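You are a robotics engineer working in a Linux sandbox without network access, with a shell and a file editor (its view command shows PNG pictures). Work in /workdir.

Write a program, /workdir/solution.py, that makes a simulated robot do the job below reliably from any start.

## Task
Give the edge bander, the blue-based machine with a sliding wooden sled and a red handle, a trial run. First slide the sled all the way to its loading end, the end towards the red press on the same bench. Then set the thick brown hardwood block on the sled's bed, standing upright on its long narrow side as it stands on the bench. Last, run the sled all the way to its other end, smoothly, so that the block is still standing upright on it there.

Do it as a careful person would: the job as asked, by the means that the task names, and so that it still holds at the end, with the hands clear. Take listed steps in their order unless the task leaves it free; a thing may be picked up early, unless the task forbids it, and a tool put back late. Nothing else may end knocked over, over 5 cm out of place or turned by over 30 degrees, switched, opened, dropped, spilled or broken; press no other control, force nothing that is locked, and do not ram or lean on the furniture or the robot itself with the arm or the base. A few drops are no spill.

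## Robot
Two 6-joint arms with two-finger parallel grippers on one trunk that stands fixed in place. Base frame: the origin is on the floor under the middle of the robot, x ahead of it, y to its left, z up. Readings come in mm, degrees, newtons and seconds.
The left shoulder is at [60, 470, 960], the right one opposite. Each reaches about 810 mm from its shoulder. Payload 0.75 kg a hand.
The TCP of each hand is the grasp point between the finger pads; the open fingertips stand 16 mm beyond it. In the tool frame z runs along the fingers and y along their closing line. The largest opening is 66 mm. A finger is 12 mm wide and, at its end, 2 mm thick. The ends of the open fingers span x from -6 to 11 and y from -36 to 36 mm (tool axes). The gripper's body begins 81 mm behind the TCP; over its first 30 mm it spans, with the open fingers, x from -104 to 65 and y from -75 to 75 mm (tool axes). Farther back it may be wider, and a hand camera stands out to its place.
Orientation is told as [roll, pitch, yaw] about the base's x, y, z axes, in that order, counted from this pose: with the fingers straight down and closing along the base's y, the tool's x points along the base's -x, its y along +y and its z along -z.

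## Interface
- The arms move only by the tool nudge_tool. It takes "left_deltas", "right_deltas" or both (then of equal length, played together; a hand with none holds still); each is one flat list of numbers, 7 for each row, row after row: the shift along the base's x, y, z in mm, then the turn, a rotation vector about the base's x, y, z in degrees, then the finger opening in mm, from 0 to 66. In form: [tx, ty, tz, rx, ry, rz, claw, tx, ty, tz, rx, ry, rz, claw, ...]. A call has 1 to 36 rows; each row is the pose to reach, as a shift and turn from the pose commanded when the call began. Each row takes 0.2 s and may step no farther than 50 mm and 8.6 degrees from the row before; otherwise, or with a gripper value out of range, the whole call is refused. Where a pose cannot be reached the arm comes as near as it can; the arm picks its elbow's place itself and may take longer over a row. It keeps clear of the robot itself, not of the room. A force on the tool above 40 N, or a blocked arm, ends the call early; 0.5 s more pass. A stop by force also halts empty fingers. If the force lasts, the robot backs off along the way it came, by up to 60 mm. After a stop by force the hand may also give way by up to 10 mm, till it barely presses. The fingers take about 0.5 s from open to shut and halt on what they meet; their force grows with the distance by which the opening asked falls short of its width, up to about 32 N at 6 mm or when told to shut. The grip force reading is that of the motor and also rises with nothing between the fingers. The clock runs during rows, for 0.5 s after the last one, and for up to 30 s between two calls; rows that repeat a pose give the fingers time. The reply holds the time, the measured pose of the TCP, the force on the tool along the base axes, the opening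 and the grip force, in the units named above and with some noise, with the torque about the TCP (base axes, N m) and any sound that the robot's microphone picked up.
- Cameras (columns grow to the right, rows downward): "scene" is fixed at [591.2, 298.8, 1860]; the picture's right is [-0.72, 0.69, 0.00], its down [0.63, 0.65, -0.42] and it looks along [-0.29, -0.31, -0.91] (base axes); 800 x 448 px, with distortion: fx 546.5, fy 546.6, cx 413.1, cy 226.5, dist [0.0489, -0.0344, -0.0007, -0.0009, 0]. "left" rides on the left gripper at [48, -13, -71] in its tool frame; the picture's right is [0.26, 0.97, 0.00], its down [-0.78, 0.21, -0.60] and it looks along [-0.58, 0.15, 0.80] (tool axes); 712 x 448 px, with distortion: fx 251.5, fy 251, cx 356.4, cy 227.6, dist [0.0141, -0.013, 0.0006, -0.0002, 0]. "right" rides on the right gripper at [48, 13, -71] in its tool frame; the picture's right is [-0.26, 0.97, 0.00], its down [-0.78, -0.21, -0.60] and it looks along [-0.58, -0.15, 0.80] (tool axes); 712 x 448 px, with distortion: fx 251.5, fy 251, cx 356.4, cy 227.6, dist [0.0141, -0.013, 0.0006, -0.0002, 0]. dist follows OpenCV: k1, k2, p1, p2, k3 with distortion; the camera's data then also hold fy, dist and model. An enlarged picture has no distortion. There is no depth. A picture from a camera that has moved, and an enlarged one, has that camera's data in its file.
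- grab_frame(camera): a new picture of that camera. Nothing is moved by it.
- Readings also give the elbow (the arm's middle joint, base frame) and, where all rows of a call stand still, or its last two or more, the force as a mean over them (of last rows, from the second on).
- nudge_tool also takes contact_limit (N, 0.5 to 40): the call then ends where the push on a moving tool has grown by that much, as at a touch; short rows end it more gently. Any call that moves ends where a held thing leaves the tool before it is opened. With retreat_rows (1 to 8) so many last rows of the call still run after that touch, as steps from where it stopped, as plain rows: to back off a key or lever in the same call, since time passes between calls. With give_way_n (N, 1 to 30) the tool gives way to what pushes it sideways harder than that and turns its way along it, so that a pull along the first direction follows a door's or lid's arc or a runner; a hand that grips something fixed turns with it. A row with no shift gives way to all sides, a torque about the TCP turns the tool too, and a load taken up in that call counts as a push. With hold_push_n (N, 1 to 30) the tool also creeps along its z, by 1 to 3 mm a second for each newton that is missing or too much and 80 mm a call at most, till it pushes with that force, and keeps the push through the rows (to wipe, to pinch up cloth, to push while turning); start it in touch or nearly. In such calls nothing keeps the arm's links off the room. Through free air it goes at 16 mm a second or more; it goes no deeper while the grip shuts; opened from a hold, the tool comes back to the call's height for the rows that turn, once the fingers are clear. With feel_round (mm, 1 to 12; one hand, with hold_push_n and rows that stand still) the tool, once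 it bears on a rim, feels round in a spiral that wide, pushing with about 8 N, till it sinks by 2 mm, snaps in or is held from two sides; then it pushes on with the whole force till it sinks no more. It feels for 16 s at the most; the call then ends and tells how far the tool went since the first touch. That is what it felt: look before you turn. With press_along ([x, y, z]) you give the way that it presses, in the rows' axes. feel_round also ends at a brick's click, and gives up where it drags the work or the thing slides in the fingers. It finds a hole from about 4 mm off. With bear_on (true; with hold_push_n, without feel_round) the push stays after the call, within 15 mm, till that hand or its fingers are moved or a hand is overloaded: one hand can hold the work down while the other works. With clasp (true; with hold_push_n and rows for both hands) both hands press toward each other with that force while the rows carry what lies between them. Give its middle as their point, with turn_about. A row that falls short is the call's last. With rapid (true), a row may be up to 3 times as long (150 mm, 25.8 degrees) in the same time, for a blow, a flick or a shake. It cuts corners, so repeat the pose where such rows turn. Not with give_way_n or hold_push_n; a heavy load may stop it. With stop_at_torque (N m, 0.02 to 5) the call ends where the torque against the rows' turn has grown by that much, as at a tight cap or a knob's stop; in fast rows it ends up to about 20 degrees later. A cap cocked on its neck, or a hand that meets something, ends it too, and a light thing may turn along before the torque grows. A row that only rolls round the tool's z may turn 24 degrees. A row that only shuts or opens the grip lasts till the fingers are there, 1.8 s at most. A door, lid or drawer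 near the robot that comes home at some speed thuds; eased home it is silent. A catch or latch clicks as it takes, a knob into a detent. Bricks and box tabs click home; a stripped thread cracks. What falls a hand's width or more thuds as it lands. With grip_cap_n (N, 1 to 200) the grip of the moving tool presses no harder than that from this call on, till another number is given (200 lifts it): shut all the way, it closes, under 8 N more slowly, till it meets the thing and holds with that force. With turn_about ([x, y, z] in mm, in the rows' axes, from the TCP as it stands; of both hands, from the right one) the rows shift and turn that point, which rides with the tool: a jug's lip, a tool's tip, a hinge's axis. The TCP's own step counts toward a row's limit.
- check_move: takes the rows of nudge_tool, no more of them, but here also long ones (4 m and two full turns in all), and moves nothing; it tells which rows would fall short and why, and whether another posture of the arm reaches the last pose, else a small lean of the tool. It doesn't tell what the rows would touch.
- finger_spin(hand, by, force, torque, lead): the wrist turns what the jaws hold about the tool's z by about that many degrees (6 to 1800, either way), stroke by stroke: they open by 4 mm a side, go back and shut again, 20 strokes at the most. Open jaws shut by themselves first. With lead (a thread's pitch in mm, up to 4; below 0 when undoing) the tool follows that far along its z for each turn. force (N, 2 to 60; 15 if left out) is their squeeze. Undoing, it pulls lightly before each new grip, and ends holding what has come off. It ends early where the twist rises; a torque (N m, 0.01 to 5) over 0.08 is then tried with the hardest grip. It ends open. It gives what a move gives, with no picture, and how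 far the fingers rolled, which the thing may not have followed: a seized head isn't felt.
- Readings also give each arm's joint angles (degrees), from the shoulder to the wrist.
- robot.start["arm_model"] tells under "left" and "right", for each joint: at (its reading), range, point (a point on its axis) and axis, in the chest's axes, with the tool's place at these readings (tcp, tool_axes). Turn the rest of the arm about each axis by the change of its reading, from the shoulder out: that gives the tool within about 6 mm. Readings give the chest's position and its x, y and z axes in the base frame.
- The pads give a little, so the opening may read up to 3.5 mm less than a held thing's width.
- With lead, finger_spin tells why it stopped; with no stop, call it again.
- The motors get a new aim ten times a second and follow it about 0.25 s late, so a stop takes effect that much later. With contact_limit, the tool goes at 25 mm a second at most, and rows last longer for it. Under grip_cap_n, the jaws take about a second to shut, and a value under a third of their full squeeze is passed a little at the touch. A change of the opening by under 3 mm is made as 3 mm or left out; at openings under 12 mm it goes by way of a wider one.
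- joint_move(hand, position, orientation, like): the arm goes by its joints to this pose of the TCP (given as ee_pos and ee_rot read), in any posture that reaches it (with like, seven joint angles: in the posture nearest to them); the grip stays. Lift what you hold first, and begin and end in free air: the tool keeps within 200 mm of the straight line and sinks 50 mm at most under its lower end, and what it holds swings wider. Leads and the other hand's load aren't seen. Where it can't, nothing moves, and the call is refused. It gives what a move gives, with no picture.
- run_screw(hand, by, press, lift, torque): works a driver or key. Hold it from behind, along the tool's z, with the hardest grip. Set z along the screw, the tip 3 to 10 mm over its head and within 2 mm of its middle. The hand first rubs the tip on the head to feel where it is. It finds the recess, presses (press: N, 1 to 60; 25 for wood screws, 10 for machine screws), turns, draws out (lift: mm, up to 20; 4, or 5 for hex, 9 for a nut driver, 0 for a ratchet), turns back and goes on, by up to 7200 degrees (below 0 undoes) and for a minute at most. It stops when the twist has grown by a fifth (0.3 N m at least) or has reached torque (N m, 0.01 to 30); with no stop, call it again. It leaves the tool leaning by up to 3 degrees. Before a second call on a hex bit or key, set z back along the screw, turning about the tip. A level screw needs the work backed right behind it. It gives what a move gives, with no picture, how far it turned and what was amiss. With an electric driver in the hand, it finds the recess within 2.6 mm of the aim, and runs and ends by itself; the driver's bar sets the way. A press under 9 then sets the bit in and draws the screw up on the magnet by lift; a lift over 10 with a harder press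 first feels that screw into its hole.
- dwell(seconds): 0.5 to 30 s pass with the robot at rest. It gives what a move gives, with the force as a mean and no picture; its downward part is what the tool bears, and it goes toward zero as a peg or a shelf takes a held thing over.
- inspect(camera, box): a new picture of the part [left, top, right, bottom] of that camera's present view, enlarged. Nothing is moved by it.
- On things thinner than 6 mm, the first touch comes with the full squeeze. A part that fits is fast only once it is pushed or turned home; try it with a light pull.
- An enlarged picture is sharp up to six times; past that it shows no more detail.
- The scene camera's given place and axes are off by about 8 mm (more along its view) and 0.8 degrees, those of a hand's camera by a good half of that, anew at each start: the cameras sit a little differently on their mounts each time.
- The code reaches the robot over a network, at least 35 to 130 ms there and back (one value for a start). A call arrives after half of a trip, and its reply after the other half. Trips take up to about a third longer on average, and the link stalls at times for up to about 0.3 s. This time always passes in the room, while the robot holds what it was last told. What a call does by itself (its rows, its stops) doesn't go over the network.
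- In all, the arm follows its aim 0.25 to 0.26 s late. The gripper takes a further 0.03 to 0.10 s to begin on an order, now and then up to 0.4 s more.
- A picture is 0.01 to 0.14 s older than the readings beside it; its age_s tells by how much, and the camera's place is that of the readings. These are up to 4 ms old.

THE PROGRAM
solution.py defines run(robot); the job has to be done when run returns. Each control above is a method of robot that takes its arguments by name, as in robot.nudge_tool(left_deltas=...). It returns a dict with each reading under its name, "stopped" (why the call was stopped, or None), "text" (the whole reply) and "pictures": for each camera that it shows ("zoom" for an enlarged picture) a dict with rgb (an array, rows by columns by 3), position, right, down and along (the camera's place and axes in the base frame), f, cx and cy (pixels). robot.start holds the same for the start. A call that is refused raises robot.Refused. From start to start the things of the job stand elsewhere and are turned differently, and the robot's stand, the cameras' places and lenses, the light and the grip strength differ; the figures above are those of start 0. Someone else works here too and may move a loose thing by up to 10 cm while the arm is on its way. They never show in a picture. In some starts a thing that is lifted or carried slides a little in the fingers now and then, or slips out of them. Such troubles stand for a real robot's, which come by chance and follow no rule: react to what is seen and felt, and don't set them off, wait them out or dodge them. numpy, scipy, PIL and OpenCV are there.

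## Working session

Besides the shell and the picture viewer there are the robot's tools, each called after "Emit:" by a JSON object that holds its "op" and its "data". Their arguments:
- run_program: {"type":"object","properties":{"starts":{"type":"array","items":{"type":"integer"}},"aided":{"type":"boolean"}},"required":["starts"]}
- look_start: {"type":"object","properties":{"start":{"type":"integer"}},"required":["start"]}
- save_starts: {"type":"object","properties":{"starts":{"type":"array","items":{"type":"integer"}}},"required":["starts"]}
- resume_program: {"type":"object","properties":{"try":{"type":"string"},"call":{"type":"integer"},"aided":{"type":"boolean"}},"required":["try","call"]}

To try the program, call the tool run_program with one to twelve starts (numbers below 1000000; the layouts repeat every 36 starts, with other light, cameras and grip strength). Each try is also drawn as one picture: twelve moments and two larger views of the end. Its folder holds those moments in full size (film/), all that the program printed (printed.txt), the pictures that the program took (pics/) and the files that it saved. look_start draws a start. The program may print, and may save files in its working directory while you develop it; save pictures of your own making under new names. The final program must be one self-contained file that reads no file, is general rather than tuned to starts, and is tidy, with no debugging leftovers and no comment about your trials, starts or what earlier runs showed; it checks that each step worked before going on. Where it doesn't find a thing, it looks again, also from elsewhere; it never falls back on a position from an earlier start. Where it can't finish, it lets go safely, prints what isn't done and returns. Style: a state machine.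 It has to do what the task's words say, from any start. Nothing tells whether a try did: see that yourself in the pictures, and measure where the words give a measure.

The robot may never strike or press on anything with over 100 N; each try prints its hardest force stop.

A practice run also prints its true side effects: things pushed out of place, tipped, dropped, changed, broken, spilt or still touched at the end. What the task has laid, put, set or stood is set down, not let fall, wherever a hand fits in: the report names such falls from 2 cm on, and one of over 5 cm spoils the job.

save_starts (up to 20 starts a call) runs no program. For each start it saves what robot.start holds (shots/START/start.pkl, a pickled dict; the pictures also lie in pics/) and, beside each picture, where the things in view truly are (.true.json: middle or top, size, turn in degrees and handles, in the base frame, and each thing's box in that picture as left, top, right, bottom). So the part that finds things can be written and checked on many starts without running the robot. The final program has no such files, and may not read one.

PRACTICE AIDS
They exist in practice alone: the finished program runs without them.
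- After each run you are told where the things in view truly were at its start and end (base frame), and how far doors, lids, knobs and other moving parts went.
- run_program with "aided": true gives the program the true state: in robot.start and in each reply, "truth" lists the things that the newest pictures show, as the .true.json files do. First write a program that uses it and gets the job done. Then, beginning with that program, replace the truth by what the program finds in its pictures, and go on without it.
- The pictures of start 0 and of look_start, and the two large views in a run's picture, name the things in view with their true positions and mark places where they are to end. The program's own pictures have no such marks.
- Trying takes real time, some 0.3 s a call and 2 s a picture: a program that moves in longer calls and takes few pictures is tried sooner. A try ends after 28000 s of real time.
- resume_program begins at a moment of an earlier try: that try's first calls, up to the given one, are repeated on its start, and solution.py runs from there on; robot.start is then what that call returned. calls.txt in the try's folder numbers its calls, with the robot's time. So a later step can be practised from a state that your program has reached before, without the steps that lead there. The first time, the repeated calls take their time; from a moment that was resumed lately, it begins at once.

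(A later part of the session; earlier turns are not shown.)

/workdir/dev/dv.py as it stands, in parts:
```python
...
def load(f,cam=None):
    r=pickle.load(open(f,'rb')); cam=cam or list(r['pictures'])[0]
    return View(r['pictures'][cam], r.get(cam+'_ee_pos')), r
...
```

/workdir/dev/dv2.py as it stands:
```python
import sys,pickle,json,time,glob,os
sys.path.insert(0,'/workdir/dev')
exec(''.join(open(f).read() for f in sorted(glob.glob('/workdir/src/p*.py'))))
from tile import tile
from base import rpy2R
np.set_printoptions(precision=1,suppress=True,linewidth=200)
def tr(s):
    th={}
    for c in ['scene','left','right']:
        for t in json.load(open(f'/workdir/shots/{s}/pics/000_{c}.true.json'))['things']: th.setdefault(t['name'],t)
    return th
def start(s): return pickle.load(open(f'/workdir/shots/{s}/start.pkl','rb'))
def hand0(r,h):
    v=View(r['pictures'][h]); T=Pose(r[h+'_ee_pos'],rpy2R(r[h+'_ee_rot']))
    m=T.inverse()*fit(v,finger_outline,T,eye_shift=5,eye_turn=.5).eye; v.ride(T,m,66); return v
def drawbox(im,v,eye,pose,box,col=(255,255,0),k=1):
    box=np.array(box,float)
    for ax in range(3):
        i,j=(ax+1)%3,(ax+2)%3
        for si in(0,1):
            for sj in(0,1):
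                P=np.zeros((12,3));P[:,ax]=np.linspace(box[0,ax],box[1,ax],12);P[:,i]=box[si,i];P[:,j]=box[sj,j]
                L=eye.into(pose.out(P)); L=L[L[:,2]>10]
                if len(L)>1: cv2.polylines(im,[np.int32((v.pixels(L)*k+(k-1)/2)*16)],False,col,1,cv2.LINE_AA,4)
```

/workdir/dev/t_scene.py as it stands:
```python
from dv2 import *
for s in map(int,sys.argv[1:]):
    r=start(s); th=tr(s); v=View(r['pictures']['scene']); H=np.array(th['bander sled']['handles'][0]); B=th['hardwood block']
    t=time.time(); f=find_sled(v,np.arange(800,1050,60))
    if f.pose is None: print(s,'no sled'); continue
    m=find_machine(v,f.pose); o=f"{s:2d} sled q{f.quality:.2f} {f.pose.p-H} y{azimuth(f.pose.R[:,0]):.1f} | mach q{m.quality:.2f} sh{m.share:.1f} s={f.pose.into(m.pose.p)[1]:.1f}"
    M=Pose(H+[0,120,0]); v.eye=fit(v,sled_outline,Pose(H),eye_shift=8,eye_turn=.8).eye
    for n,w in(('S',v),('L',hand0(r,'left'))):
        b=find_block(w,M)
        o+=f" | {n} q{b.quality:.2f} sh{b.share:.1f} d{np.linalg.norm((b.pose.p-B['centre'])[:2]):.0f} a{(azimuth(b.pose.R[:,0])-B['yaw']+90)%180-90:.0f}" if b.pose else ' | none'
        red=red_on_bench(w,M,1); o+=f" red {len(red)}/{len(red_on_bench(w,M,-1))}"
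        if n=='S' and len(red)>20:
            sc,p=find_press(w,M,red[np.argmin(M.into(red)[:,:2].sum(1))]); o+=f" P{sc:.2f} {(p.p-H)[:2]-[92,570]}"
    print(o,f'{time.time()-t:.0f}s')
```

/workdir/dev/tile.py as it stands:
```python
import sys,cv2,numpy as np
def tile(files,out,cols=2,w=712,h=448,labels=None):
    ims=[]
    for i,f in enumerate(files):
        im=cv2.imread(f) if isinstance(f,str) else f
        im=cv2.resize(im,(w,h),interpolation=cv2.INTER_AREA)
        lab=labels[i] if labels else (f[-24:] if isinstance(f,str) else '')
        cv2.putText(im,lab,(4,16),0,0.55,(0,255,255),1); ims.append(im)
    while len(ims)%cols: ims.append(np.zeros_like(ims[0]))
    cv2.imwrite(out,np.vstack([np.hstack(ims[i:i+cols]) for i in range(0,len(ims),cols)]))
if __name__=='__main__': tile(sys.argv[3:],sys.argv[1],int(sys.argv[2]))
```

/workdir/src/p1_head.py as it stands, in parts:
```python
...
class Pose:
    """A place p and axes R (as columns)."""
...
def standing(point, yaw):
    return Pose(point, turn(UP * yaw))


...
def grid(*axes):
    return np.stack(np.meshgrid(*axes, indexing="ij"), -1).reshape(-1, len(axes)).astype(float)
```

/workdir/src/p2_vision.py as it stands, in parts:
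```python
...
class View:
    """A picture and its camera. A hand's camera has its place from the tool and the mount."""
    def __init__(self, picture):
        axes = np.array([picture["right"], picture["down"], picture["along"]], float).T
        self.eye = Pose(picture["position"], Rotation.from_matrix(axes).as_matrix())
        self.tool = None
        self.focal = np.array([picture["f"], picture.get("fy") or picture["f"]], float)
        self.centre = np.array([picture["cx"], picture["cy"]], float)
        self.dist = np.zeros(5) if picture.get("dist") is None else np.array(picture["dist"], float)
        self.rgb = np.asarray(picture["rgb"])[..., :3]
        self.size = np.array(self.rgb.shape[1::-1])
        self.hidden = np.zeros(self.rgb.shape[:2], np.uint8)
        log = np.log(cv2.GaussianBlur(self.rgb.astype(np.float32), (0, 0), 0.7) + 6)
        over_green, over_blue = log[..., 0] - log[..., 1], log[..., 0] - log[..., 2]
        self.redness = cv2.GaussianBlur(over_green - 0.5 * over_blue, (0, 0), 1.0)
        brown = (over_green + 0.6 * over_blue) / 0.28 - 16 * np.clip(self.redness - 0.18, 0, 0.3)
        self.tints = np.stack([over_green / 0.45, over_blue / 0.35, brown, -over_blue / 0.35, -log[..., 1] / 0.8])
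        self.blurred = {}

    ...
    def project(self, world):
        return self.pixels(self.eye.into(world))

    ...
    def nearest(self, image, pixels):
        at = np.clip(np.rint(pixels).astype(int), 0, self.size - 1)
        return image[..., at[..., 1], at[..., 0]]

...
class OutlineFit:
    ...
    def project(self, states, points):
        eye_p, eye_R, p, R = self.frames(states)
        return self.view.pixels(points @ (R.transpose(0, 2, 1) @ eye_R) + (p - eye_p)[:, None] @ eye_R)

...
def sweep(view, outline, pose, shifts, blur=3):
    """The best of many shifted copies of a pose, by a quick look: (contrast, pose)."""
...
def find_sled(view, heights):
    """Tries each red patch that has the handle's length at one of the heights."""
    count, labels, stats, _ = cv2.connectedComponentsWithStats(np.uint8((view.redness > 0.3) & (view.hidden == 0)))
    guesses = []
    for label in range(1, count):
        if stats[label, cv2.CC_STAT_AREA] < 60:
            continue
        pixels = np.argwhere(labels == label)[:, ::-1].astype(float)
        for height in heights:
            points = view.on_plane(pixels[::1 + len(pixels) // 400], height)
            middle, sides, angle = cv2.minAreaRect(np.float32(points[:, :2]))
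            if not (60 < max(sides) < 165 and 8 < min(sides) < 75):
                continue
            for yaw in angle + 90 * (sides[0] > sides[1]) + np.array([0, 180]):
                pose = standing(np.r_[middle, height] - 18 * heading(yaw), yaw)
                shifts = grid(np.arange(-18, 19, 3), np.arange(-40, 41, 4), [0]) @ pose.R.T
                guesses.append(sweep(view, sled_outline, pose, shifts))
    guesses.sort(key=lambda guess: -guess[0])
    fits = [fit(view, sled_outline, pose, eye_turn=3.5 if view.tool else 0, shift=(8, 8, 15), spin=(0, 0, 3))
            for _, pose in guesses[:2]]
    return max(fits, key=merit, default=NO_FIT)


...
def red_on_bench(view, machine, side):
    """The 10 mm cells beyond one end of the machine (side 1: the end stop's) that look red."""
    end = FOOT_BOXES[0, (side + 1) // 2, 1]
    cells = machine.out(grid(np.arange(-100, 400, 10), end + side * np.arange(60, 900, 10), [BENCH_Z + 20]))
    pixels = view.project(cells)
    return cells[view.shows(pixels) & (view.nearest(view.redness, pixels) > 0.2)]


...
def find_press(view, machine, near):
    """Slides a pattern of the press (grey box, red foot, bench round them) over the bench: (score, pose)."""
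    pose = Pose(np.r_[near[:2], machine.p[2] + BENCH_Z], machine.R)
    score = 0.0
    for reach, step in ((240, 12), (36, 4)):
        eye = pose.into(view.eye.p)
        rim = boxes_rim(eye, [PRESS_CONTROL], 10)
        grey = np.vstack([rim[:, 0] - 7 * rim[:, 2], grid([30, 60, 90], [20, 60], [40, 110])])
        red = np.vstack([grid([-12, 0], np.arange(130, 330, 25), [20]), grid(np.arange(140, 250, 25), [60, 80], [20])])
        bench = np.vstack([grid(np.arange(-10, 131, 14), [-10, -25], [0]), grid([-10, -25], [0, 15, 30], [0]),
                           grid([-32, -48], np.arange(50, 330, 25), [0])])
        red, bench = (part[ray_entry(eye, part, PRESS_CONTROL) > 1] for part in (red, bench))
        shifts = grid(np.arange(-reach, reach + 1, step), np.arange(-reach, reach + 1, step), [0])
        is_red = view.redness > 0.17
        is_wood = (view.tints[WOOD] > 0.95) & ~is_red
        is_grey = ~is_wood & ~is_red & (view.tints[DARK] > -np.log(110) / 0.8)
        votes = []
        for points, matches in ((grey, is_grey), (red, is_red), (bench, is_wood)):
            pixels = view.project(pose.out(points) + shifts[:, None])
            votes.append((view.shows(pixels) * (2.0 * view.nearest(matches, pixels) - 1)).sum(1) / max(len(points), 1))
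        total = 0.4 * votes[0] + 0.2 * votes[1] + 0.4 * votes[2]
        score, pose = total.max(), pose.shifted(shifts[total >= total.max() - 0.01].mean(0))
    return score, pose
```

View /workdir/dev/t.png

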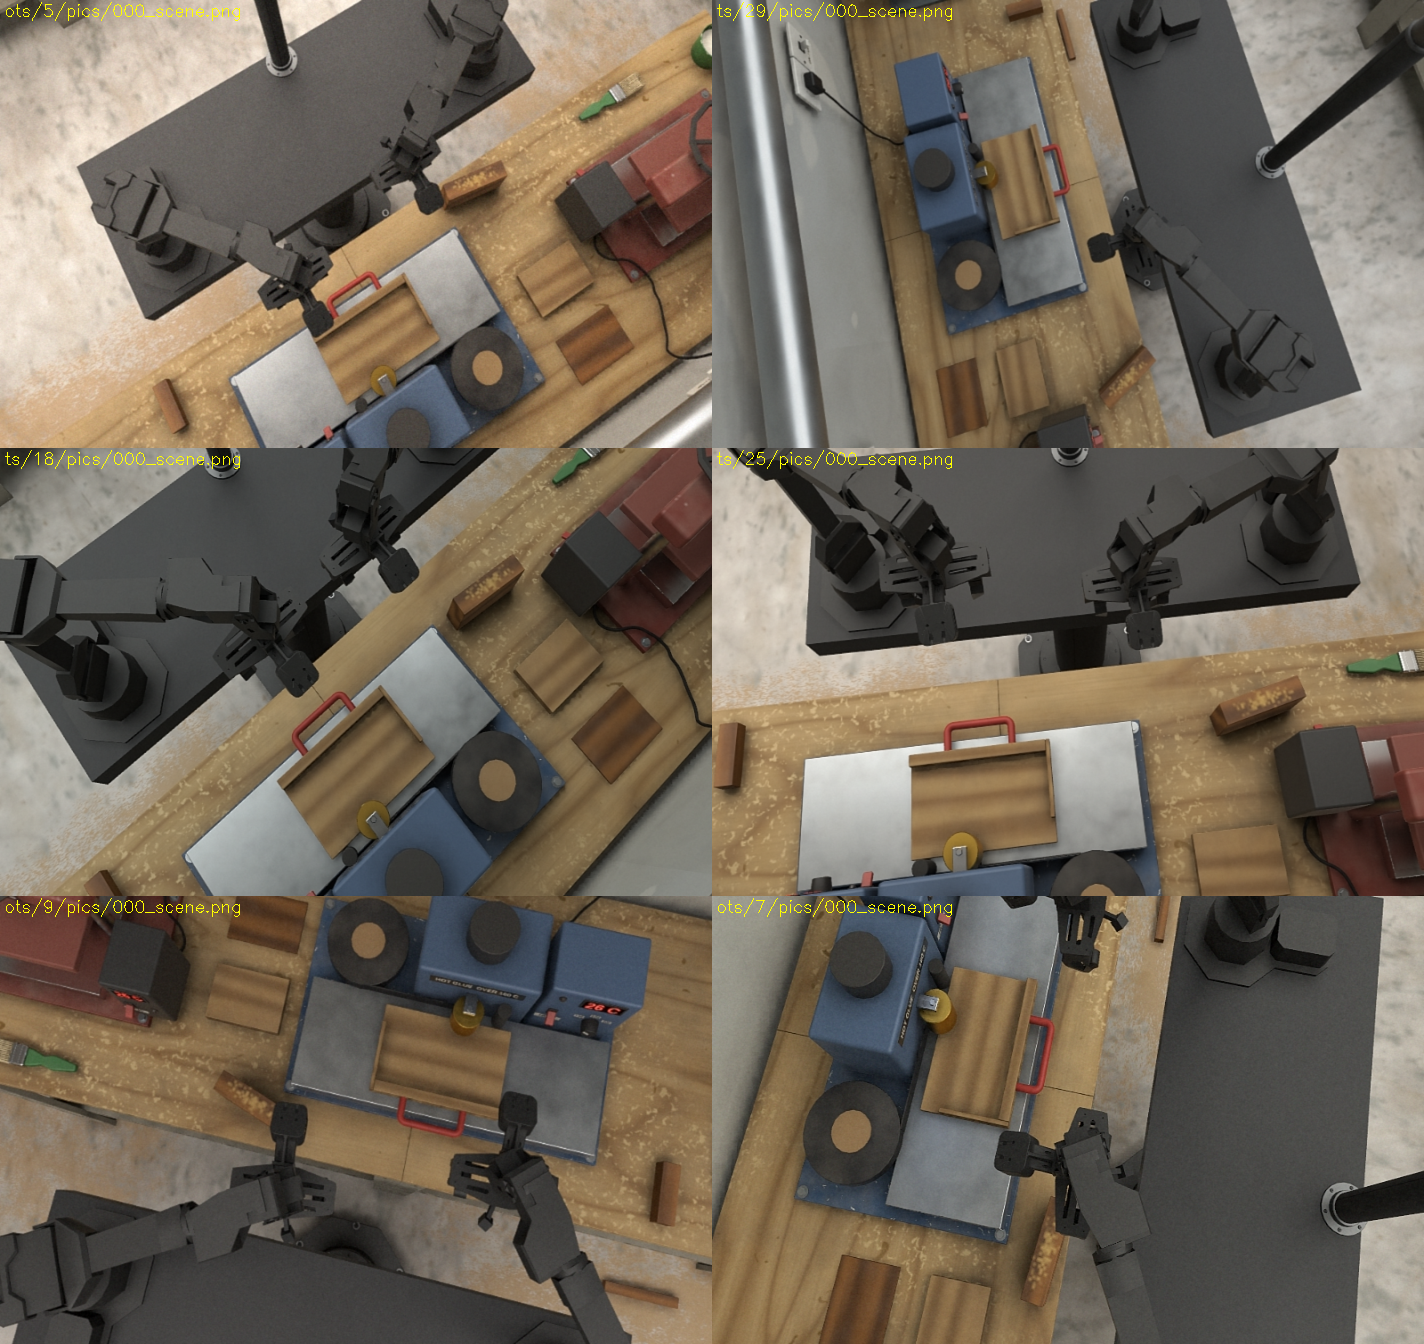

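```bash
cd /workdir/dev; export OMP_NUM_THREADS=1; cat > dbg1.py <<'E'
from dv2 import *
ims=[]
for s in range(36):
    r=start(s); th=tr(s); v=View(r['pictures']['scene']); H=np.array(th['bander sled']['handles'][0]); B=th['hardwood block']
    v.eye=fit(v,sled_outline,Pose(H),eye_shift=8,eye_turn=.8).eye
    rn=v.nearest(v.redness,v.project(H+grid([0],np.arange(-40,41,5),[0])))
    bench=v.nearest(v.redness,v.project(H+grid(np.arange(-90,-30,10),np.arange(-200,200,10),[-66])))
    P=standing(B['centre'],B['yaw'])
    bl=v.nearest(v.redness,v.project(P.out(grid(np.arange(-70,71,10),[-10,0,10],[-30,0,30]))))
    f=fit(v,block_outline,P,shift=(10,10,4),spin=(0,0,5))
    sw=sweep(v,block_outline,P,grid(np.arange(-6,7,3),np.arange(-6,7,3),[0]),2)[0]
    print(s,'handle %.2f bench %.2f block %.2f %.2f median %.2f'%(np.median(rn),np.median(bench),np.median(bl),np.percentile(bl,90),np.median(v.redness)),'fit q%.2f sweep %.2f'%(f.quality,sw))
    if s in (18,25,5):
        ims+= [cv2.applyColorMap(np.uint8(np.clip(v.tints[BROWN]*50,0,255)),cv2.COLORMAP_TURBO),cv2.applyColorMap(np.uint8(np.clip(v.redness*400+60,0,255)),cv2.COLORMAP_TURBO)]
tile(ims,'t.png',2,800,448)
E
python3 dbg1.py
```

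```text
0 handle 0.35 bench -0.08 block -0.03 0.00 median -0.02 fit q0.78 sweep 0.64
1 handle 0.37 bench -0.05 block -0.01 0.03 median 0.02 fit q0.77 sweep 0.65
2 handle 0.36 bench -0.04 block -0.02 0.04 median 0.02 fit q0.95 sweep 0.49
3 handle 0.34 bench -0.07 block -0.05 0.00 median -0.00 fit q0.40 sweep 0.34
4 handle 0.34 bench -0.06 block -0.02 0.00 median 0.00 fit q0.89 sweep 0.63
5 handle 0.31 bench -0.07 block -0.04 -0.02 median -0.01 fit q0.80 sweep 0.57
6 handle 0.36 bench -0.07 block -0.03 0.00 median -0.01 fit q0.77 sweep 0.53
7 handle 0.35 bench -0.09 block -0.06 -0.02 median -0.02 fit q0.49 sweep 0.39
8 handle 0.34 bench -0.07 block -0.05 0.00 median -0.01 fit q0.90 sweep 0.52
9 handle 0.35 bench -0.07 block -0.06 -0.00 median -0.01 fit q0.34 sweep 0.32
10 handle 0.35 bench -0.07 block -0.05 -0.01 median -0.01 fit q0.77 sweep 0.47
11 handle 0.41 bench -0.02 block 0.02 0.05 median 0.03 fit q0.90 sweep 0.58
12 handle 0.38 bench -0.05 block -0.00 0.03 median 0.02 fit q0.77 sweep 0.60
13 handle 0.33 bench -0.08 block -0.06 -0.02 median -0.02 fit q0.96 sweep 0.47
14 handle 0.34 bench -0.08 block -0.06 -0.01 median -0.01 fit q0.80 sweep 0.58
15 handle 0.36 bench -0.05 block -0.05 -0.02 median 0.01 fit q0.85 sweep 0.66
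16 handle 0.39 bench -0.03 block -0.01 0.03 median 0.04 fit q0.99 sweep 0.69
17 handle 0.36 bench -0.06 block -0.02 0.02 median 0.00 fit q0.73 sweep 0.46
18 handle 0.35 bench -0.09 block -0.06 -0.04 median -0.02 fit q0.92 sweep 0.53
19 handle 0.34 bench -0.08 block -0.06 -0.03 median -0.01 fit q0.81 sweep 0.53
20 handle 0.35 bench -0.08 block -0.05 0.00 median -0.01 fit q0.93 sweep 0.53
21 handle 0.38 bench -0.05 block -0.03 0.01 median 0.02 fit q1.00 sweep 0.66
22 handle 0.34 bench -0.08 block -0.06 -0.02 median -0.01 fit q0.82 sweep 0.55
23 handle 0.31 bench -0.09 block -0.07 -0.04 median -0.02 fit q1.00 sweep 0.66
24 handle 0.34 bench -0.08 block -0.04 -0.00 median -0.02 fit q0.90 sweep 0.53
25 handle 0.35 bench -0.08 block -0.05 0.01 median -0.02 fit q0.75 sweep 0.52
26 handle 0.35 bench -0.08 block -0.07 -0.03 median -0.01 fit q0.99 sweep 0.75
27 handle 0.35 bench -0.03 block -0.06 -0.03 median 0.00 fit q0.99 sweep 0.68
28 handle 0.36 bench -0.08 block -0.06 -0.04 median -0.02 fit q0.99 sweep 0.67
29 handle 0.29 bench -0.07 block -0.05 -0.00 median -0.01 fit q0.99 sweep 0.69
30 handle 0.38 bench -0.04 block -0.02 0.03 median 0.01 fit q0.99 sweep 0.50
31 handle 0.37 bench -0.06 block -0.03 0.02 median 0.01 fit q1.00 sweep 0.68
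32 handle 0.36 bench -0.07 block -0.03 0.01 median -0.00 fit q0.97 sweep 0.46
33 handle 0.35 bench -0.06 block -0.03 0.02 median 0.01 fit q0.99 sweep 0.57
34 handle 0.35 bench -0.08 block -0.06 -0.02 median -0.02 fit q0.89 sweep 0.58
35 handle 0.32 bench -0.06 block -0.03 0.01 median -0.01 fit q0.73 sweep 0.42
```

View /workdir/dev/t.png

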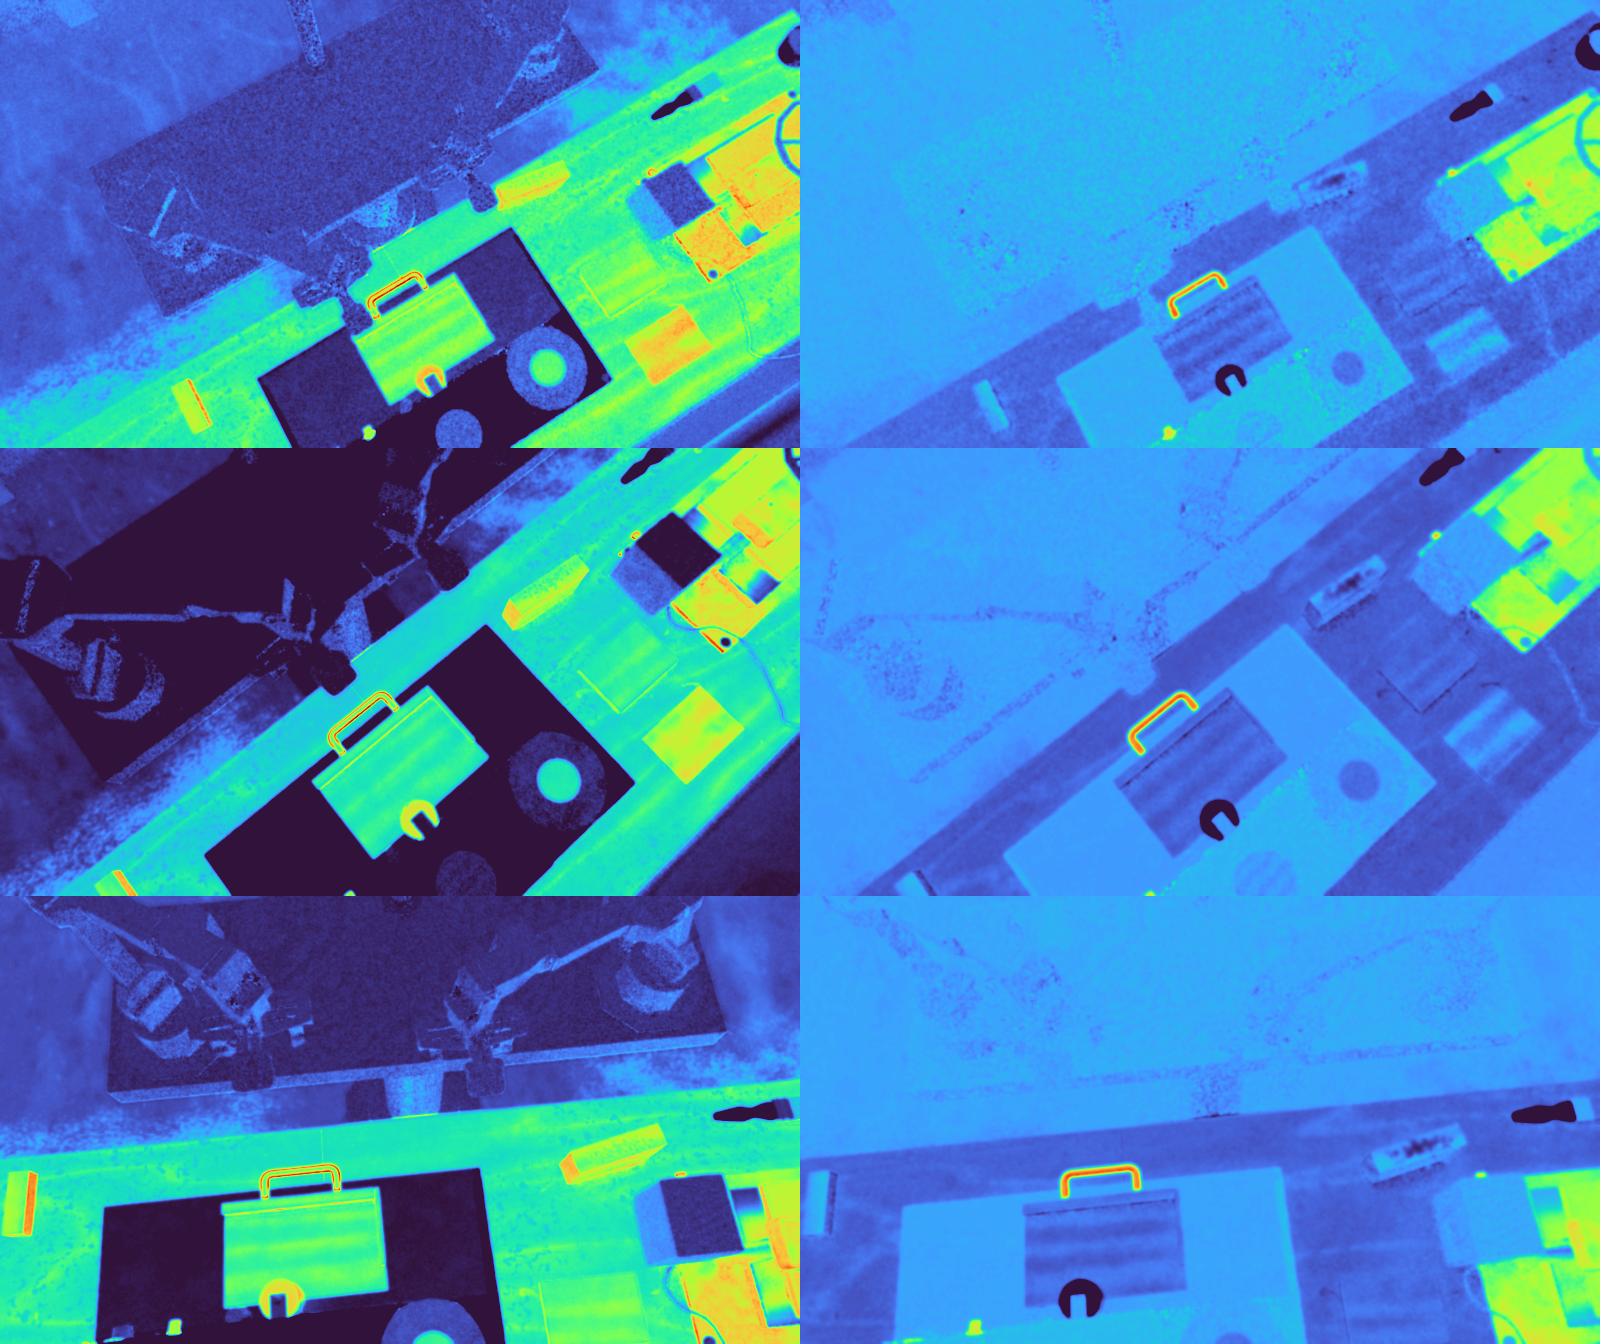

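```bash
cd /workdir; export OMP_NUM_THREADS=1
python3 - <<'E'
p='src/p2_vision.py'; s=open(p).read()
s=s.replace("16 * np.clip(self.redness - 0.18, 0, 0.3)","18 * np.clip(self.redness - 0.08, 0, 0.35)")
s=s.replace("(view.redness > 0.3)","(view.redness > 0.21)").replace("view.nearest(view.redness, pixels) > 0.2)","view.nearest(view.redness, pixels) > 0.12)").replace("view.redness > 0.17","view.redness > 0.11")
open(p,'w').write(s)
E
cd dev; python3 t_scene.py $(seq 0 17) > o1.txt & python3 t_scene.py $(seq 18 35) > o2.txt; wait; cat o1.txt o2.txt
```

```text
 0 sled q0.91 [  5.5  -2.  -18.7] y-0.0 | mach q0.97 sh0.9 s=121.1 | S q0.78 sh1.0 d1 a-0 red 0/4 | L q1.00 sh1.0 d8 a0 red 54/0 9s
 1 sled q0.94 [16.1 -8.5  3.1] y0.0 | mach q1.00 sh0.9 s=119.3 | S q0.78 sh1.0 d1 a1 red 23/0 P0.61 [0. 2.] | L q1.00 sh0.7 d6 a-1 red 1/0 8s
 2 sled q0.91 [ 2.3 -8.7 -4. ] y-0.7 | mach q0.97 sh1.0 s=119.2 | S q0.95 sh1.0 d0 a-0 red 0/5 | L q0.62 sh0.8 d161 a-89 red 118/0 8s
 3 sled q0.93 [-13.1 -19.5   3.2] y-0.3 | mach q0.60 sh1.0 s=118.3 | S q0.58 sh1.0 d281 a-7 red 0/0 | L q1.00 sh0.9 d7 a1 red 93/0 9s
 4 sled q0.92 [ -4.    1.  -10.8] y-0.4 | mach q1.00 sh1.0 s=119.8 | S q0.89 sh1.0 d2 a-0 red 0/4 | L q1.00 sh0.8 d11 a-0 red 109/0 7s
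 5 sled q0.89 [-8.9 -0.1  5.8] y-0.1 | mach q1.00 sh0.9 s=119.3 | S q0.80 sh1.0 d1 a1 red 636/0 P0.87 [-2.  8.] | L q0.46 sh0.9 d550 a12 red 0/0 8s
 6 sled q0.94 [12.   7.6 14.1] y-0.7 | mach q1.00 sh0.9 s=120.8 | S q0.77 sh1.0 d3 a0 red 0/0 | L q0.38 sh1.0 d277 a2 red 85/0 7s
 7 sled q0.94 [ -5.8  11.3 -11.9] y-0.7 | mach q1.00 sh0.5 s=121.0 | S q0.53 sh1.0 d558 a7 red 0/0 | L q1.00 sh0.8 d2 a0 red 0/0 7s
 8 sled q0.94 [-6.8 -0.7 -9.7] y0.4 | mach q1.00 sh1.0 s=120.4 | S q0.89 sh1.0 d0 a0 red 0/12 | L q0.39 sh1.0 d204 a17 red 62/0 9s
 9 sled q0.94 [-6.4 -2.8  6.5] y0.2 | mach q0.50 sh1.0 s=120.5 | S q0.43 sh1.0 d66 a18 red 484/0 P0.84 [ 2.7 -1.3] | L q0.45 sh1.0 d286 a15 red 8/0 10s
10 sled q0.88 [12.7 -9.7 -4.7] y0.6 | mach q0.71 sh0.8 s=117.5 | S q0.77 sh1.0 d1 a0 red 204/0 P0.97 [ 2. -4.] | L q1.00 sh0.8 d9 a1 red 411/0 10s
11 sled q0.94 [-13.4  -1.5  -4.8] y-0.1 | mach q0.97 sh0.9 s=119.5 | S q0.90 sh1.0 d1 a-1 red 1/0 | L q0.75 sh1.0 d24 a-1 red 0/0 8s
12 sled q0.94 [-4.   1.3 -3.4] y0.6 | mach q0.96 sh1.0 s=121.2 | S q0.77 sh1.0 d0 a1 red 236/0 P0.88 [0.4 0.8] | L q0.93 sh0.6 d25 a-4 red 22/0 6s
13 sled q0.91 [-0.6 17.  -8. ] y-0.3 | mach q0.93 sh1.0 s=120.2 | S q0.97 sh1.0 d4 a0 red 0/0 | L q0.43 sh1.0 d226 a17 red 12/0 8s
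14 sled q0.94 [-1.  10.6 -2.9] y-0.3 | mach q0.99 sh1.0 s=120.5 | S q0.80 sh1.0 d2 a1 red 0/0 | L q0.98 sh1.0 d5 a1 red 0/0 7s
15 sled q0.90 [ 3.9 -6.6  7.6] y0.6 | mach q1.00 sh0.5 s=117.7 | S q0.85 sh1.0 d1 a-0 red 194/0 P0.72 [4. 6.] | L q0.38 sh1.0 d227 a26 red 92/0 6s
16 sled q0.95 [6.2 7.8 5.2] y-0.0 | mach q0.50 sh1.0 s=116.8 | S q0.99 sh1.0 d3 a-0 red 69/0 P0.29 [-10. -16.] | L q1.00 sh0.5 d9 a-1 red 9/0 5s
17 sled q0.92 [ 6.6  7.9 10.3] y0.1 | mach q1.00 sh1.0 s=120.1 | S q0.73 sh1.0 d1 a0 red 0/0 | L q0.42 sh1.0 d320 a0 red 19/0 6s
18 sled q0.94 [-6.7 -9.4 -5.3] y-0.6 | mach q1.00 sh0.7 s=119.1 | S q0.92 sh1.0 d2 a1 red 601/0 P0.92 [0. 6.] | L q0.40 sh1.0 d219 a5 red 58/0 9s
19 sled q0.94 [-2.8 10.   7.5] y-0.2 | mach q1.00 sh1.0 s=120.7 | S q0.81 sh1.0 d2 a0 red 168/0 P0.90 [-2.  8.] | L q0.64 sh1.0 d236 a-16 red 6/0 7s
20 sled q0.93 [ 9.7 -6.1 14.2] y-0.4 | mach q0.81 sh1.0 s=118.4 | S q0.93 sh1.0 d1 a0 red 0/0 | L q0.45 sh0.8 d371 a-39 red 113/0 8s
21 sled q0.94 [-15.  -15.3 -21. ] y-0.2 | mach q1.00 sh0.9 s=117.4 | S q1.00 sh1.0 d3 a0 red 121/0 P0.91 [-4.  2.] | L q0.42 sh1.0 d456 a-33 red 0/0 8s
22 sled q0.94 [11.1 10.  -4.2] y0.3 | mach q0.51 sh1.0 s=123.5 | S q0.82 sh1.0 d2 a-1 red 41/0 P0.53 [6. 0.] | L q0.35 sh1.0 d333 a-15 red 2/0 8s
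23 sled q0.93 [  8.5  23.2 -11.8] y-0.1 | mach q0.91 sh1.0 s=123.4 | S q1.00 sh1.0 d2 a0 red 0/0 | L q0.43 sh0.8 d89 a19 red 12/0 7s
24 sled q0.94 [ 0.6 -1.9 10.6] y-0.3 | mach q1.00 sh1.0 s=119.4 | S q0.90 sh1.0 d1 a-0 red 10/0 | L q0.93 sh0.7 d22 a3 red 35/0 5s
25 sled q0.94 [  7.2   3.7 -15.7] y-0.6 | mach q1.00 sh1.0 s=120.4 | S q0.75 sh1.0 d2 a1 red 291/0 P0.88 [0. 2.] | L q0.47 sh0.9 d169 a-15 red 46/0 9s
26 sled q0.94 [ -1.9 -11.1  -8.5] y0.1 | mach q0.73 sh0.7 s=117.0 | S q0.99 sh1.0 d2 a-1 red 326/0 P0.89 [4. 2.] | L q0.45 sh0.9 d100 a88 red 2/0 7s
27 sled q0.83 [ 6.5 -0.2 -0.7] y0.2 | mach q1.00 sh0.5 s=117.4 | S q0.99 sh1.0 d2 a0 red 540/0 P0.97 [4. 2.] | L q1.00 sh0.9 d11 a-2 red 8/0 7s
28 sled q0.95 [-6.2  1.9 12.3] y0.1 | mach q1.00 sh0.8 s=119.8 | S q0.99 sh1.0 d1 a0 red 54/0 P0.38 [  4. -14.] | L q0.34 sh0.8 d139 a1 red 0/0 8s
29 sled q0.94 [-12.4   5.3 -11.5] y0.2 | mach q0.97 sh1.0 s=119.6 | S q0.99 sh1.0 d1 a-0 red 4/0 | L q0.37 sh1.0 d448 a66 red 1/0 6s
30 sled q0.93 [ 22.8  10.7 -14.4] y-0.4 | mach q1.00 sh1.0 s=121.9 | S q0.99 sh1.0 d2 a-0 red 0/0 | L q0.98 sh0.6 d22 a6 red 153/0 7s
31 sled q0.95 [-5.2 -5.6 13. ] y0.1 | mach q0.95 sh1.0 s=119.3 | S q1.00 sh1.0 d1 a-0 red 19/0 | L q0.40 sh1.0 d227 a-77 red 127/0 7s
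32 sled q0.92 [-3.3  3.1 -7.2] y-0.8 | mach q0.99 sh1.0 s=120.6 | S q0.97 sh0.8 d2 a0 red 0/6 | L q0.56 sh0.9 d249 a68 red 153/0 6s
33 sled q0.94 [ 6.5 -7.3 -0.6] y0.9 | mach q1.00 sh1.0 s=119.8 | S q0.99 sh1.0 d0 a0 red 0/15 | L q1.00 sh0.8 d5 a-2 red 1/0 6s
34 sled q0.93 [ 3.8  2.  -0.8] y0.9 | mach q1.00 sh1.0 s=119.8 | S q0.89 sh1.0 d2 a-0 red 13/0 | L q0.48 sh0.8 d234 a58 red 194/0 6s
35 sled q0.94 [-22.9   1.7 -23.1] y-0.3 | mach q0.81 sh1.0 s=122.6 | S q0.73 sh1.0 d1 a-1 red 0/0 | L q0.95 sh0.7 d14 a1 red 22/0 6s
```

```bash
cd /workdir; export OMP_NUM_THREADS=1; python3 - <<'E'
import pickle,json
r=pickle.load(open('shots/0/start.pkl','rb'))
print(json.dumps(r['arm_model']['left'])); print([k for k in r])
E
grep -n "go\b\|go \|down\|lift" runs/005_start12/printed.txt | cut -c1-260 | head -30; ls runs/005_start12
```

```text
{"at": [59.97, 12.92, 0.0, 70.16, 0.05, 97.65, 59.92], "range": [[-175.0, 175.0], [-104.0, 70.0], [0.0, 0.0], [2.0, 178.0], [-175.0, 175.0], [-105.0, 126.0], [-175.0, 175.0]], "point": [[60.0, 470.0, -48.0], [60.0, 470.0, 0.0], [60.0, 470.0, 0.0], [122.6, 361.7, 279.1], [222.0, 189.8, 303.2], [271.7, 103.8, 315.2], [270.9, 104.9, 210.5]], "axis": [[0.0, 0.0, -1.0], [0.8658, 0.5005, 0.0], [0.0, 0.0, 0.0], [0.8658, 0.5005, 0.0], [-0.4968, 0.8595, -0.1204], [0.8658, 0.5004, -0.0009], [0.0073, -0.0106, 0.9999]], "slides": [false, false, false, false, false, false, false], "tcp": [270.3, 106.0, 115.5], "tool_axes": [[-1.0, 0.0002, 0.0065], [0.0003, 0.9999, 0.0106], [-0.0065, 0.0106, -0.9999]]}
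['stopped', 'text', 'clock', 'left_ee_pos', 'left_ee_rot', 'left_contact_force', 'left_wrist_torque', 'left_width', 'left_gripper_force', 'left_joint angles', 'left_elbow', 'right_ee_pos', 'right_ee_rot', 'right_contact_force', 'right_wrist_torque', 'right_width', 'right_gripper_force', 'right_joint angles', 'right_elbow', 'chest position', 'chest axes', 'pictures', 'arm_model']
12:go t=31.8 right p=[ 391.5 -135.7  916.5] err=[-1.5 -5.2  4.5] rerr=[-0.6  1.2  1.6] F=[-11.6, -16.7, 3.0] T=[0.16, -0.11, 0.42] w=10.9 g=24.0 q=[51.4, 18.8, 0.0, 94.6, -17.8, 56.0, -31.7] stop=None
13:go t=33.1 right p=[ 391.4 -115.7  916.7] err=[-1.6 -5.2  4.7] rerr=[-0.7  1.2  1.7] F=[-12.5, -17.4, 4.0] T=[0.14, -0.1, 0.39] w=10.9 g=24.1 q=[53.0, 21.5, 0.0, 90.3, -17.8, 58.0, -30.7] stop=None
14:go t=34.5 right p=[391.6 -94.9 916.5] err=[-1.4 -4.4  4.5] rerr=[-0.7  1.2  1.7] F=[-12.6, -18.3, 3.0] T=[0.16, -0.11, 0.49] w=10.9 g=23.8 q=[54.6, 24.6, 0.0, 85.4, -17.8, 60.2, -29.7] stop=None
15:go t=35.9 right p=[391.2 -76.6 916.4] err=[-1.8 -6.1  4.4] rerr=[-0.9  1.2  1.7] F=[-9.4, -17.2, 4.0] T=[-0.25, 0.28, 0.38] w=10.9 g=24.1 q=[55.9, 27.4, 0.0, 80.7, -17.8, 62.5, -29.0] stop=None
16:go t=37.2 right p=[391.2 -55.4 916.4] err=[-1.8 -4.9  4.4] rerr=[-0.6  0.9  1.7] F=[-12.1, -21.2, 2.6] T=[-0.07, -0.2, 0.46] w=10.9 g=24.0 q=[57.3, 30.7, 0.0, 75.3, -17.8, 64.6, -28.2] stop=None
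calls.txt
far.pkl
far_zoom.png
film
film.png
g1.pkl
g1_zoom.png
g2.pkl
g2_zoom.png
h1.pkl
h1_right.png
h2.pkl
h2_right.png
h3.pkl
h3_right.png
h4.pkl
h4_right.png
h5.pkl
h5_right.png
h6.pkl
h6_right.png
load.pkl
load_zoom.png
pics
printed.txt
solution.py
```

```bash
cd /workdir/dev; python3 tile.py t.png 3 ../runs/005_start12/{b0_left,b1_left,b2_left,b3_left,b4_left,b6_left,w1_right,w2_right,h2_right}.png
```

```text
[ WARN:0@0.008] global loadsave.cpp:275 findDecoder imread_('../runs/005_start12/b0_left.png'): can't open/read file: check file path/integrity
Traceback (most recent call last):
  File "/workdir/dev/tile.py", line 11, in <module>
    if __name__=='__main__': tile(sys.argv[3:],sys.argv[1],int(sys.argv[2]))
                             ~~~~^^^^^^^^^^^^^^^^^^^^^^^^^^^^^^^^^^^^^^^^^^^
  File "/workdir/dev/tile.py", line 6, in tile
    im=cv2.resize(im,(w,h),interpolation=cv2.INTER_AREA)
cv2.error: OpenCV(4.12.0) /io/opencv/modules/imgproc/src/resize.cpp:4208: error: (-215:Assertion failed) !ssize.empty() in function 'resize'
```

View /workdir/dev/t.png

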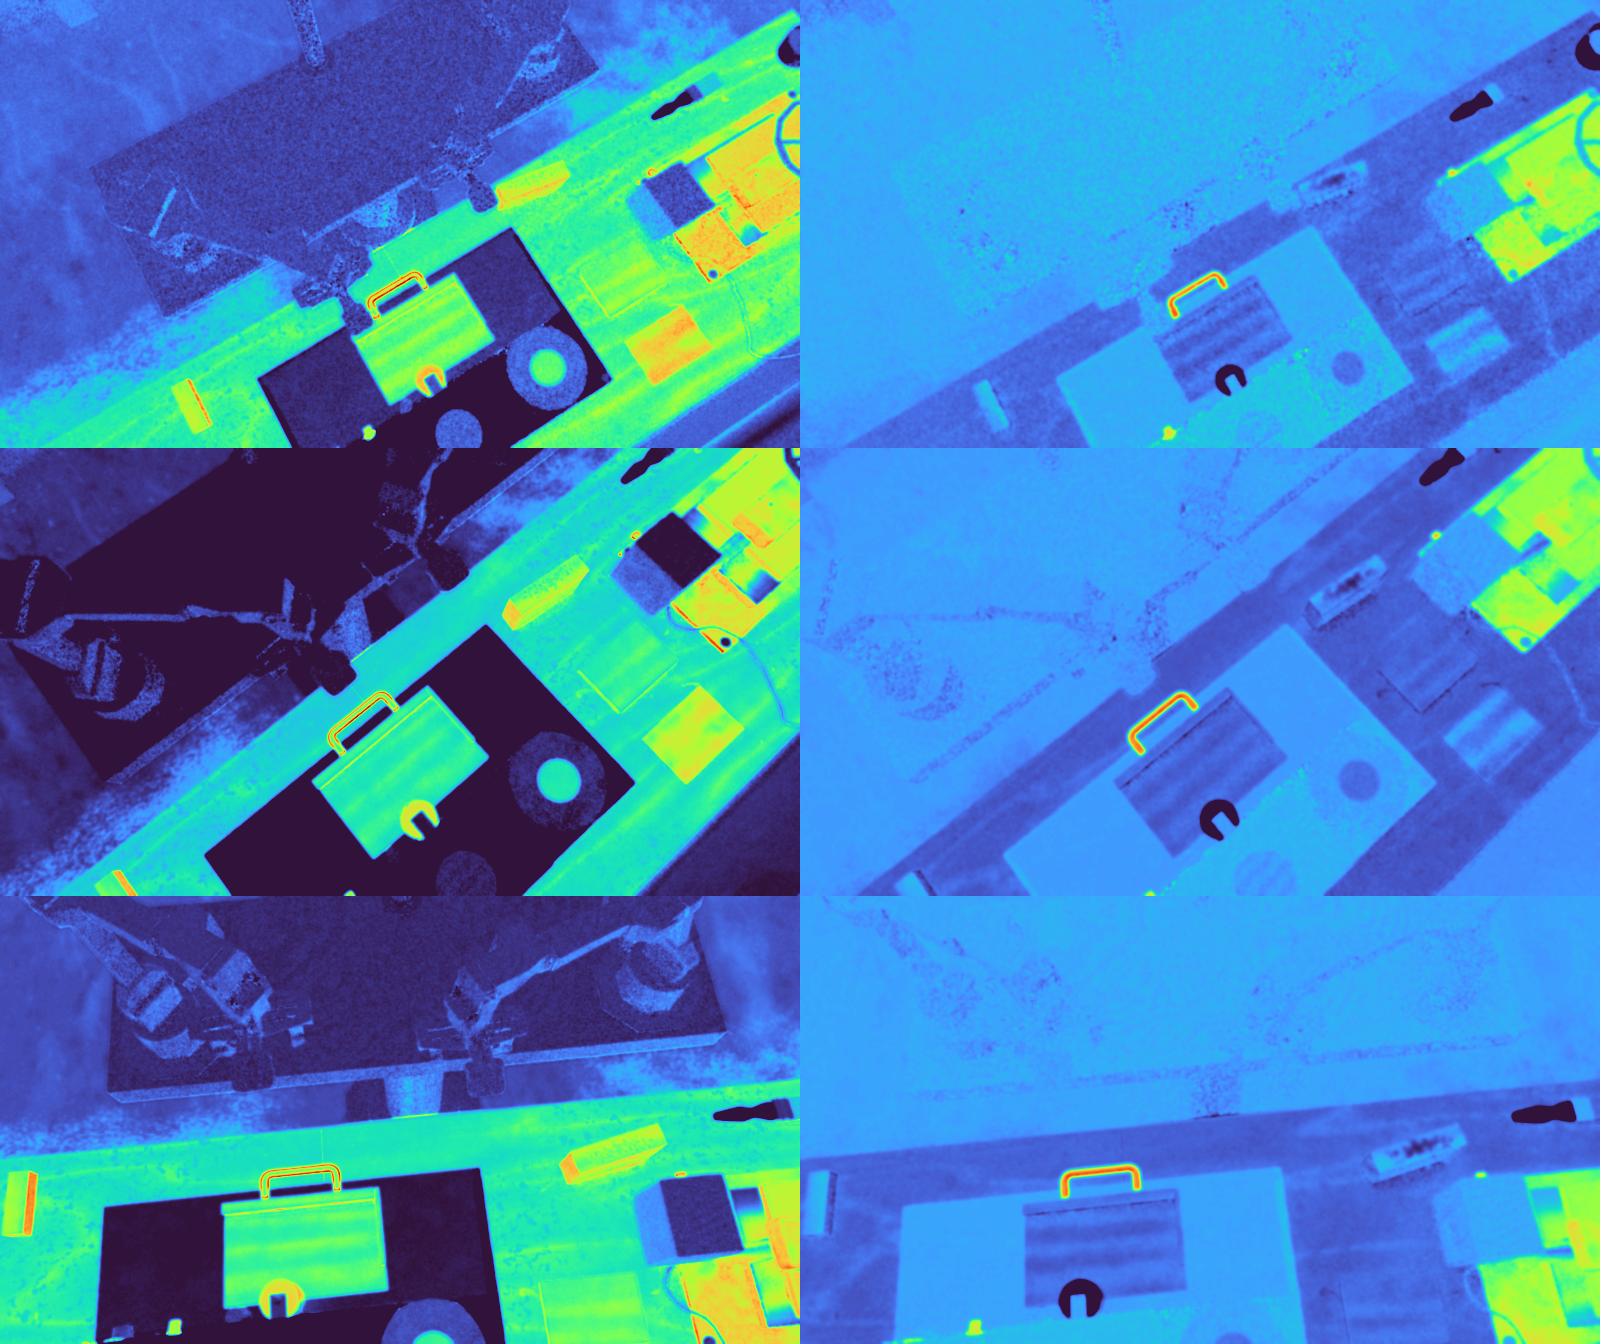

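```bash
cd /workdir/dev; python3 tile.py t.png 3 ../runs/006_start26/{b0_left,b1_left,b2_left,b3_left,b4_left,b6_left,w1_right,w2_right,h2_right}.png; grep -n "^go\|^ t=" ../runs/005_start12/printed.txt | cut -c1-200 | tail -32
```

```text
1: t=2.5 left p=[ 389.2  164.4 1159.4] err=[-60.8 -35.6 -40.6] rerr=[ 0.   1.1 30.7] F=[-17.1, 14.2, -16.8] T=[-0.27, -0.33, 0.04] w=66.0 g=0.0 q=[42.5, 31.1, 0.0, 23.7, 1.0, 125.8, -16.2] stop=None
2: t=5.9 left p=[ 390.2  164.  1158.2] err=[-59.8 -36.  -41.8] rerr=[-0.  31.   2.2] F=[4.8, -3.2, 4.4] T=[0.27, -0.05, 0.37] w=66.0 g=0.0 q=[17.9, 0.3, 0.0, 106.1, 90.1, 72.0, -74.5] stop=None
3: t=9.2 left p=[ 388.5  165.3 1155.4] err=[-61.5 -34.7 -44.6] rerr=[ 1.5 32.   1.9] F=[-6.1, 1.8, -3.3] T=[-0.1, 0.06, -0.1] w=66.0 g=0.2 q=[17.7, 0.3, 0.0, 105.7, 88.4, 72.5, -162.7] stop=None
4: t=10.5 left p=[ 390.3  165.4 1155.3] err=[-59.7 -34.6 -44.7] rerr=[  2.2 108.6  10.6] F=[-6.2, 4.1, -5.6] T=[-0.23, 0.12, -0.37] w=66.0 g=0.0 q=[17.7, 0.3, 0.0, 105.3, 87.7, 72.1, -175.0] stop=None
5: t=14.0 left p=[ 389.6  164.9 1163.6] err=[-60.4 -35.1 -36.4] rerr=[  0.8 106.6   8. ] F=[3.7, 0.0, 4.6] T=[0.04, -0.04, -0.36] w=66.0 g=0.0 q=[17.6, 0.3, 0.0, 105.2, 89.9, 73.1, -87.8] stop=None
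6: t=17.4 left p=[ 393.9  164.5 1155.6] err=[-56.1 -35.5 -44.4] rerr=[ -1.  108.    9.6] F=[9.9, -2.0, 2.0] T=[0.11, -0.07, -0.14] w=66.0 g=0.0 q=[17.8, 0.3, 0.0, 106.8, 91.0, 70.9, 1.8] stop=None
7: t=21.5 left p=[ 267.   395.3 1085.3] err=[-63.  -34.7 -34.7] rerr=[ -0.3  -1.4 107. ] F=[-6.0, 2.7, -8.2] T=[-0.25, -0.38, -0.07] w=66.0 g=0.0 q=[20.8, -26.5, 0.0, 110.8, -1.1, 95.1, 127.6] stop=No
8: t=25.1 right p=[ 352.9 -149.6 1027.1] err=[-1.5  0.4  3.7] rerr=[0.2 1.4 0. ] F=[3.4, 5.5, 6.6] T=[-0.18, 0.3, -0.12] w=66.0 g=0.0 q=[54.4, 6.9, 0.0, 89.6, -15.7, 72.8, -32.4] stop=None
9: t=26.6 right p=[ 375.6 -149.5  970.3] err=[-1.   0.5  8. ] rerr=[0.5 1.  0.3] F=[1.4, 3.1, 6.5] T=[-0.19, 0.29, -0.09] w=42.0 g=0.1 q=[51.8, 11.3, 0.0, 94.9, -16.4, 62.4, -32.2] stop=None
10: t=28.6 right p=[ 390.5 -150.3  918.5] err=[-2.5  0.2  6.5] rerr=[0.5 0.9 0.4] F=[1.7, 2.1, 6.6] T=[-0.19, 0.28, -0.09] w=42.0 g=0.0 q=[50.1, 16.2, 0.0, 98.3, -17.6, 53.9, -31.2] stop=None
11: t=30.3 right p=[ 391.4 -151.1  916.8] err=[-1.6 -0.6  4.8] rerr=[-0.1  1.   1.4] F=[-6.0, -6.4, 2.3] T=[0.14, -0.21, 0.36] w=11.1 g=23.5 q=[50.0, 16.4, 0.0, 98.3, -17.7, 53.9, -32.3] stop=None
12:go t=31.8 right p=[ 391.5 -135.7  916.5] err=[-1.5 -5.2  4.5] rerr=[-0.6  1.2  1.6] F=[-11.6, -16.7, 3.0] T=[0.16, -0.11, 0.42] w=10.9 g=24.0 q=[51.4, 18.8, 0.0, 94.6, -17.8, 56.0, -31.7] stop=None
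13:go t=33.1 right p=[ 391.4 -115.7  916.7] err=[-1.6 -5.2  4.7] rerr=[-0.7  1.2  1.7] F=[-12.5, -17.4, 4.0] T=[0.14, -0.1, 0.39] w=10.9 g=24.1 q=[53.0, 21.5, 0.0, 90.3, -17.8, 58.0, -30.7] stop=None
14:go t=34.5 right p=[391.6 -94.9 916.5] err=[-1.4 -4.4  4.5] rerr=[-0.7  1.2  1.7] F=[-12.6, -18.3, 3.0] T=[0.16, -0.11, 0.49] w=10.9 g=23.8 q=[54.6, 24.6, 0.0, 85.4, -17.8, 60.2, -29.7] stop=None
15:go t=35.9 right p=[391.2 -76.6 916.4] err=[-1.8 -6.1  4.4] rerr=[-0.9  1.2  1.7] F=[-9.4, -17.2, 4.0] T=[-0.25, 0.28, 0.38] w=10.9 g=24.1 q=[55.9, 27.4, 0.0, 80.7, -17.8, 62.5, -29.0] stop=None
16:go t=37.2 right p=[391.2 -55.4 916.4] err=[-1.8 -4.9  4.4] rerr=[-0.6  0.9  1.7] F=[-12.1, -21.2, 2.6] T=[-0.07, -0.2, 0.46] w=10.9 g=24.0 q=[57.3, 30.7, 0.0, 75.3, -17.8, 64.6, -28.2] stop=None
32: t=61.7 right p=[ 392.9 -311.6  916.1] err=[-0.1 18.9  4.1] rerr=[1.6 0.3 2.9] F=[3.3, 1.7, 0.2] T=[-0.12, 0.19, -0.03] w=41.6 g=0.1 q=[29.4, -1.8, 0.0, 123.5, -11.3, 40.5, -55.8] stop=None
33: t=63.7 right p=[ 362.2 -333.9  979. ] err=[-3.4 -3.4 -8.2] rerr=[1.  1.4 2.7] F=[2.4, 0.2, -9.0] T=[0.09, -0.32, 0.05] w=41.6 g=0.0 q=[28.5, -13.5, 0.0, 122.4, -8.8, 54.2, -60.0] stop=None
```

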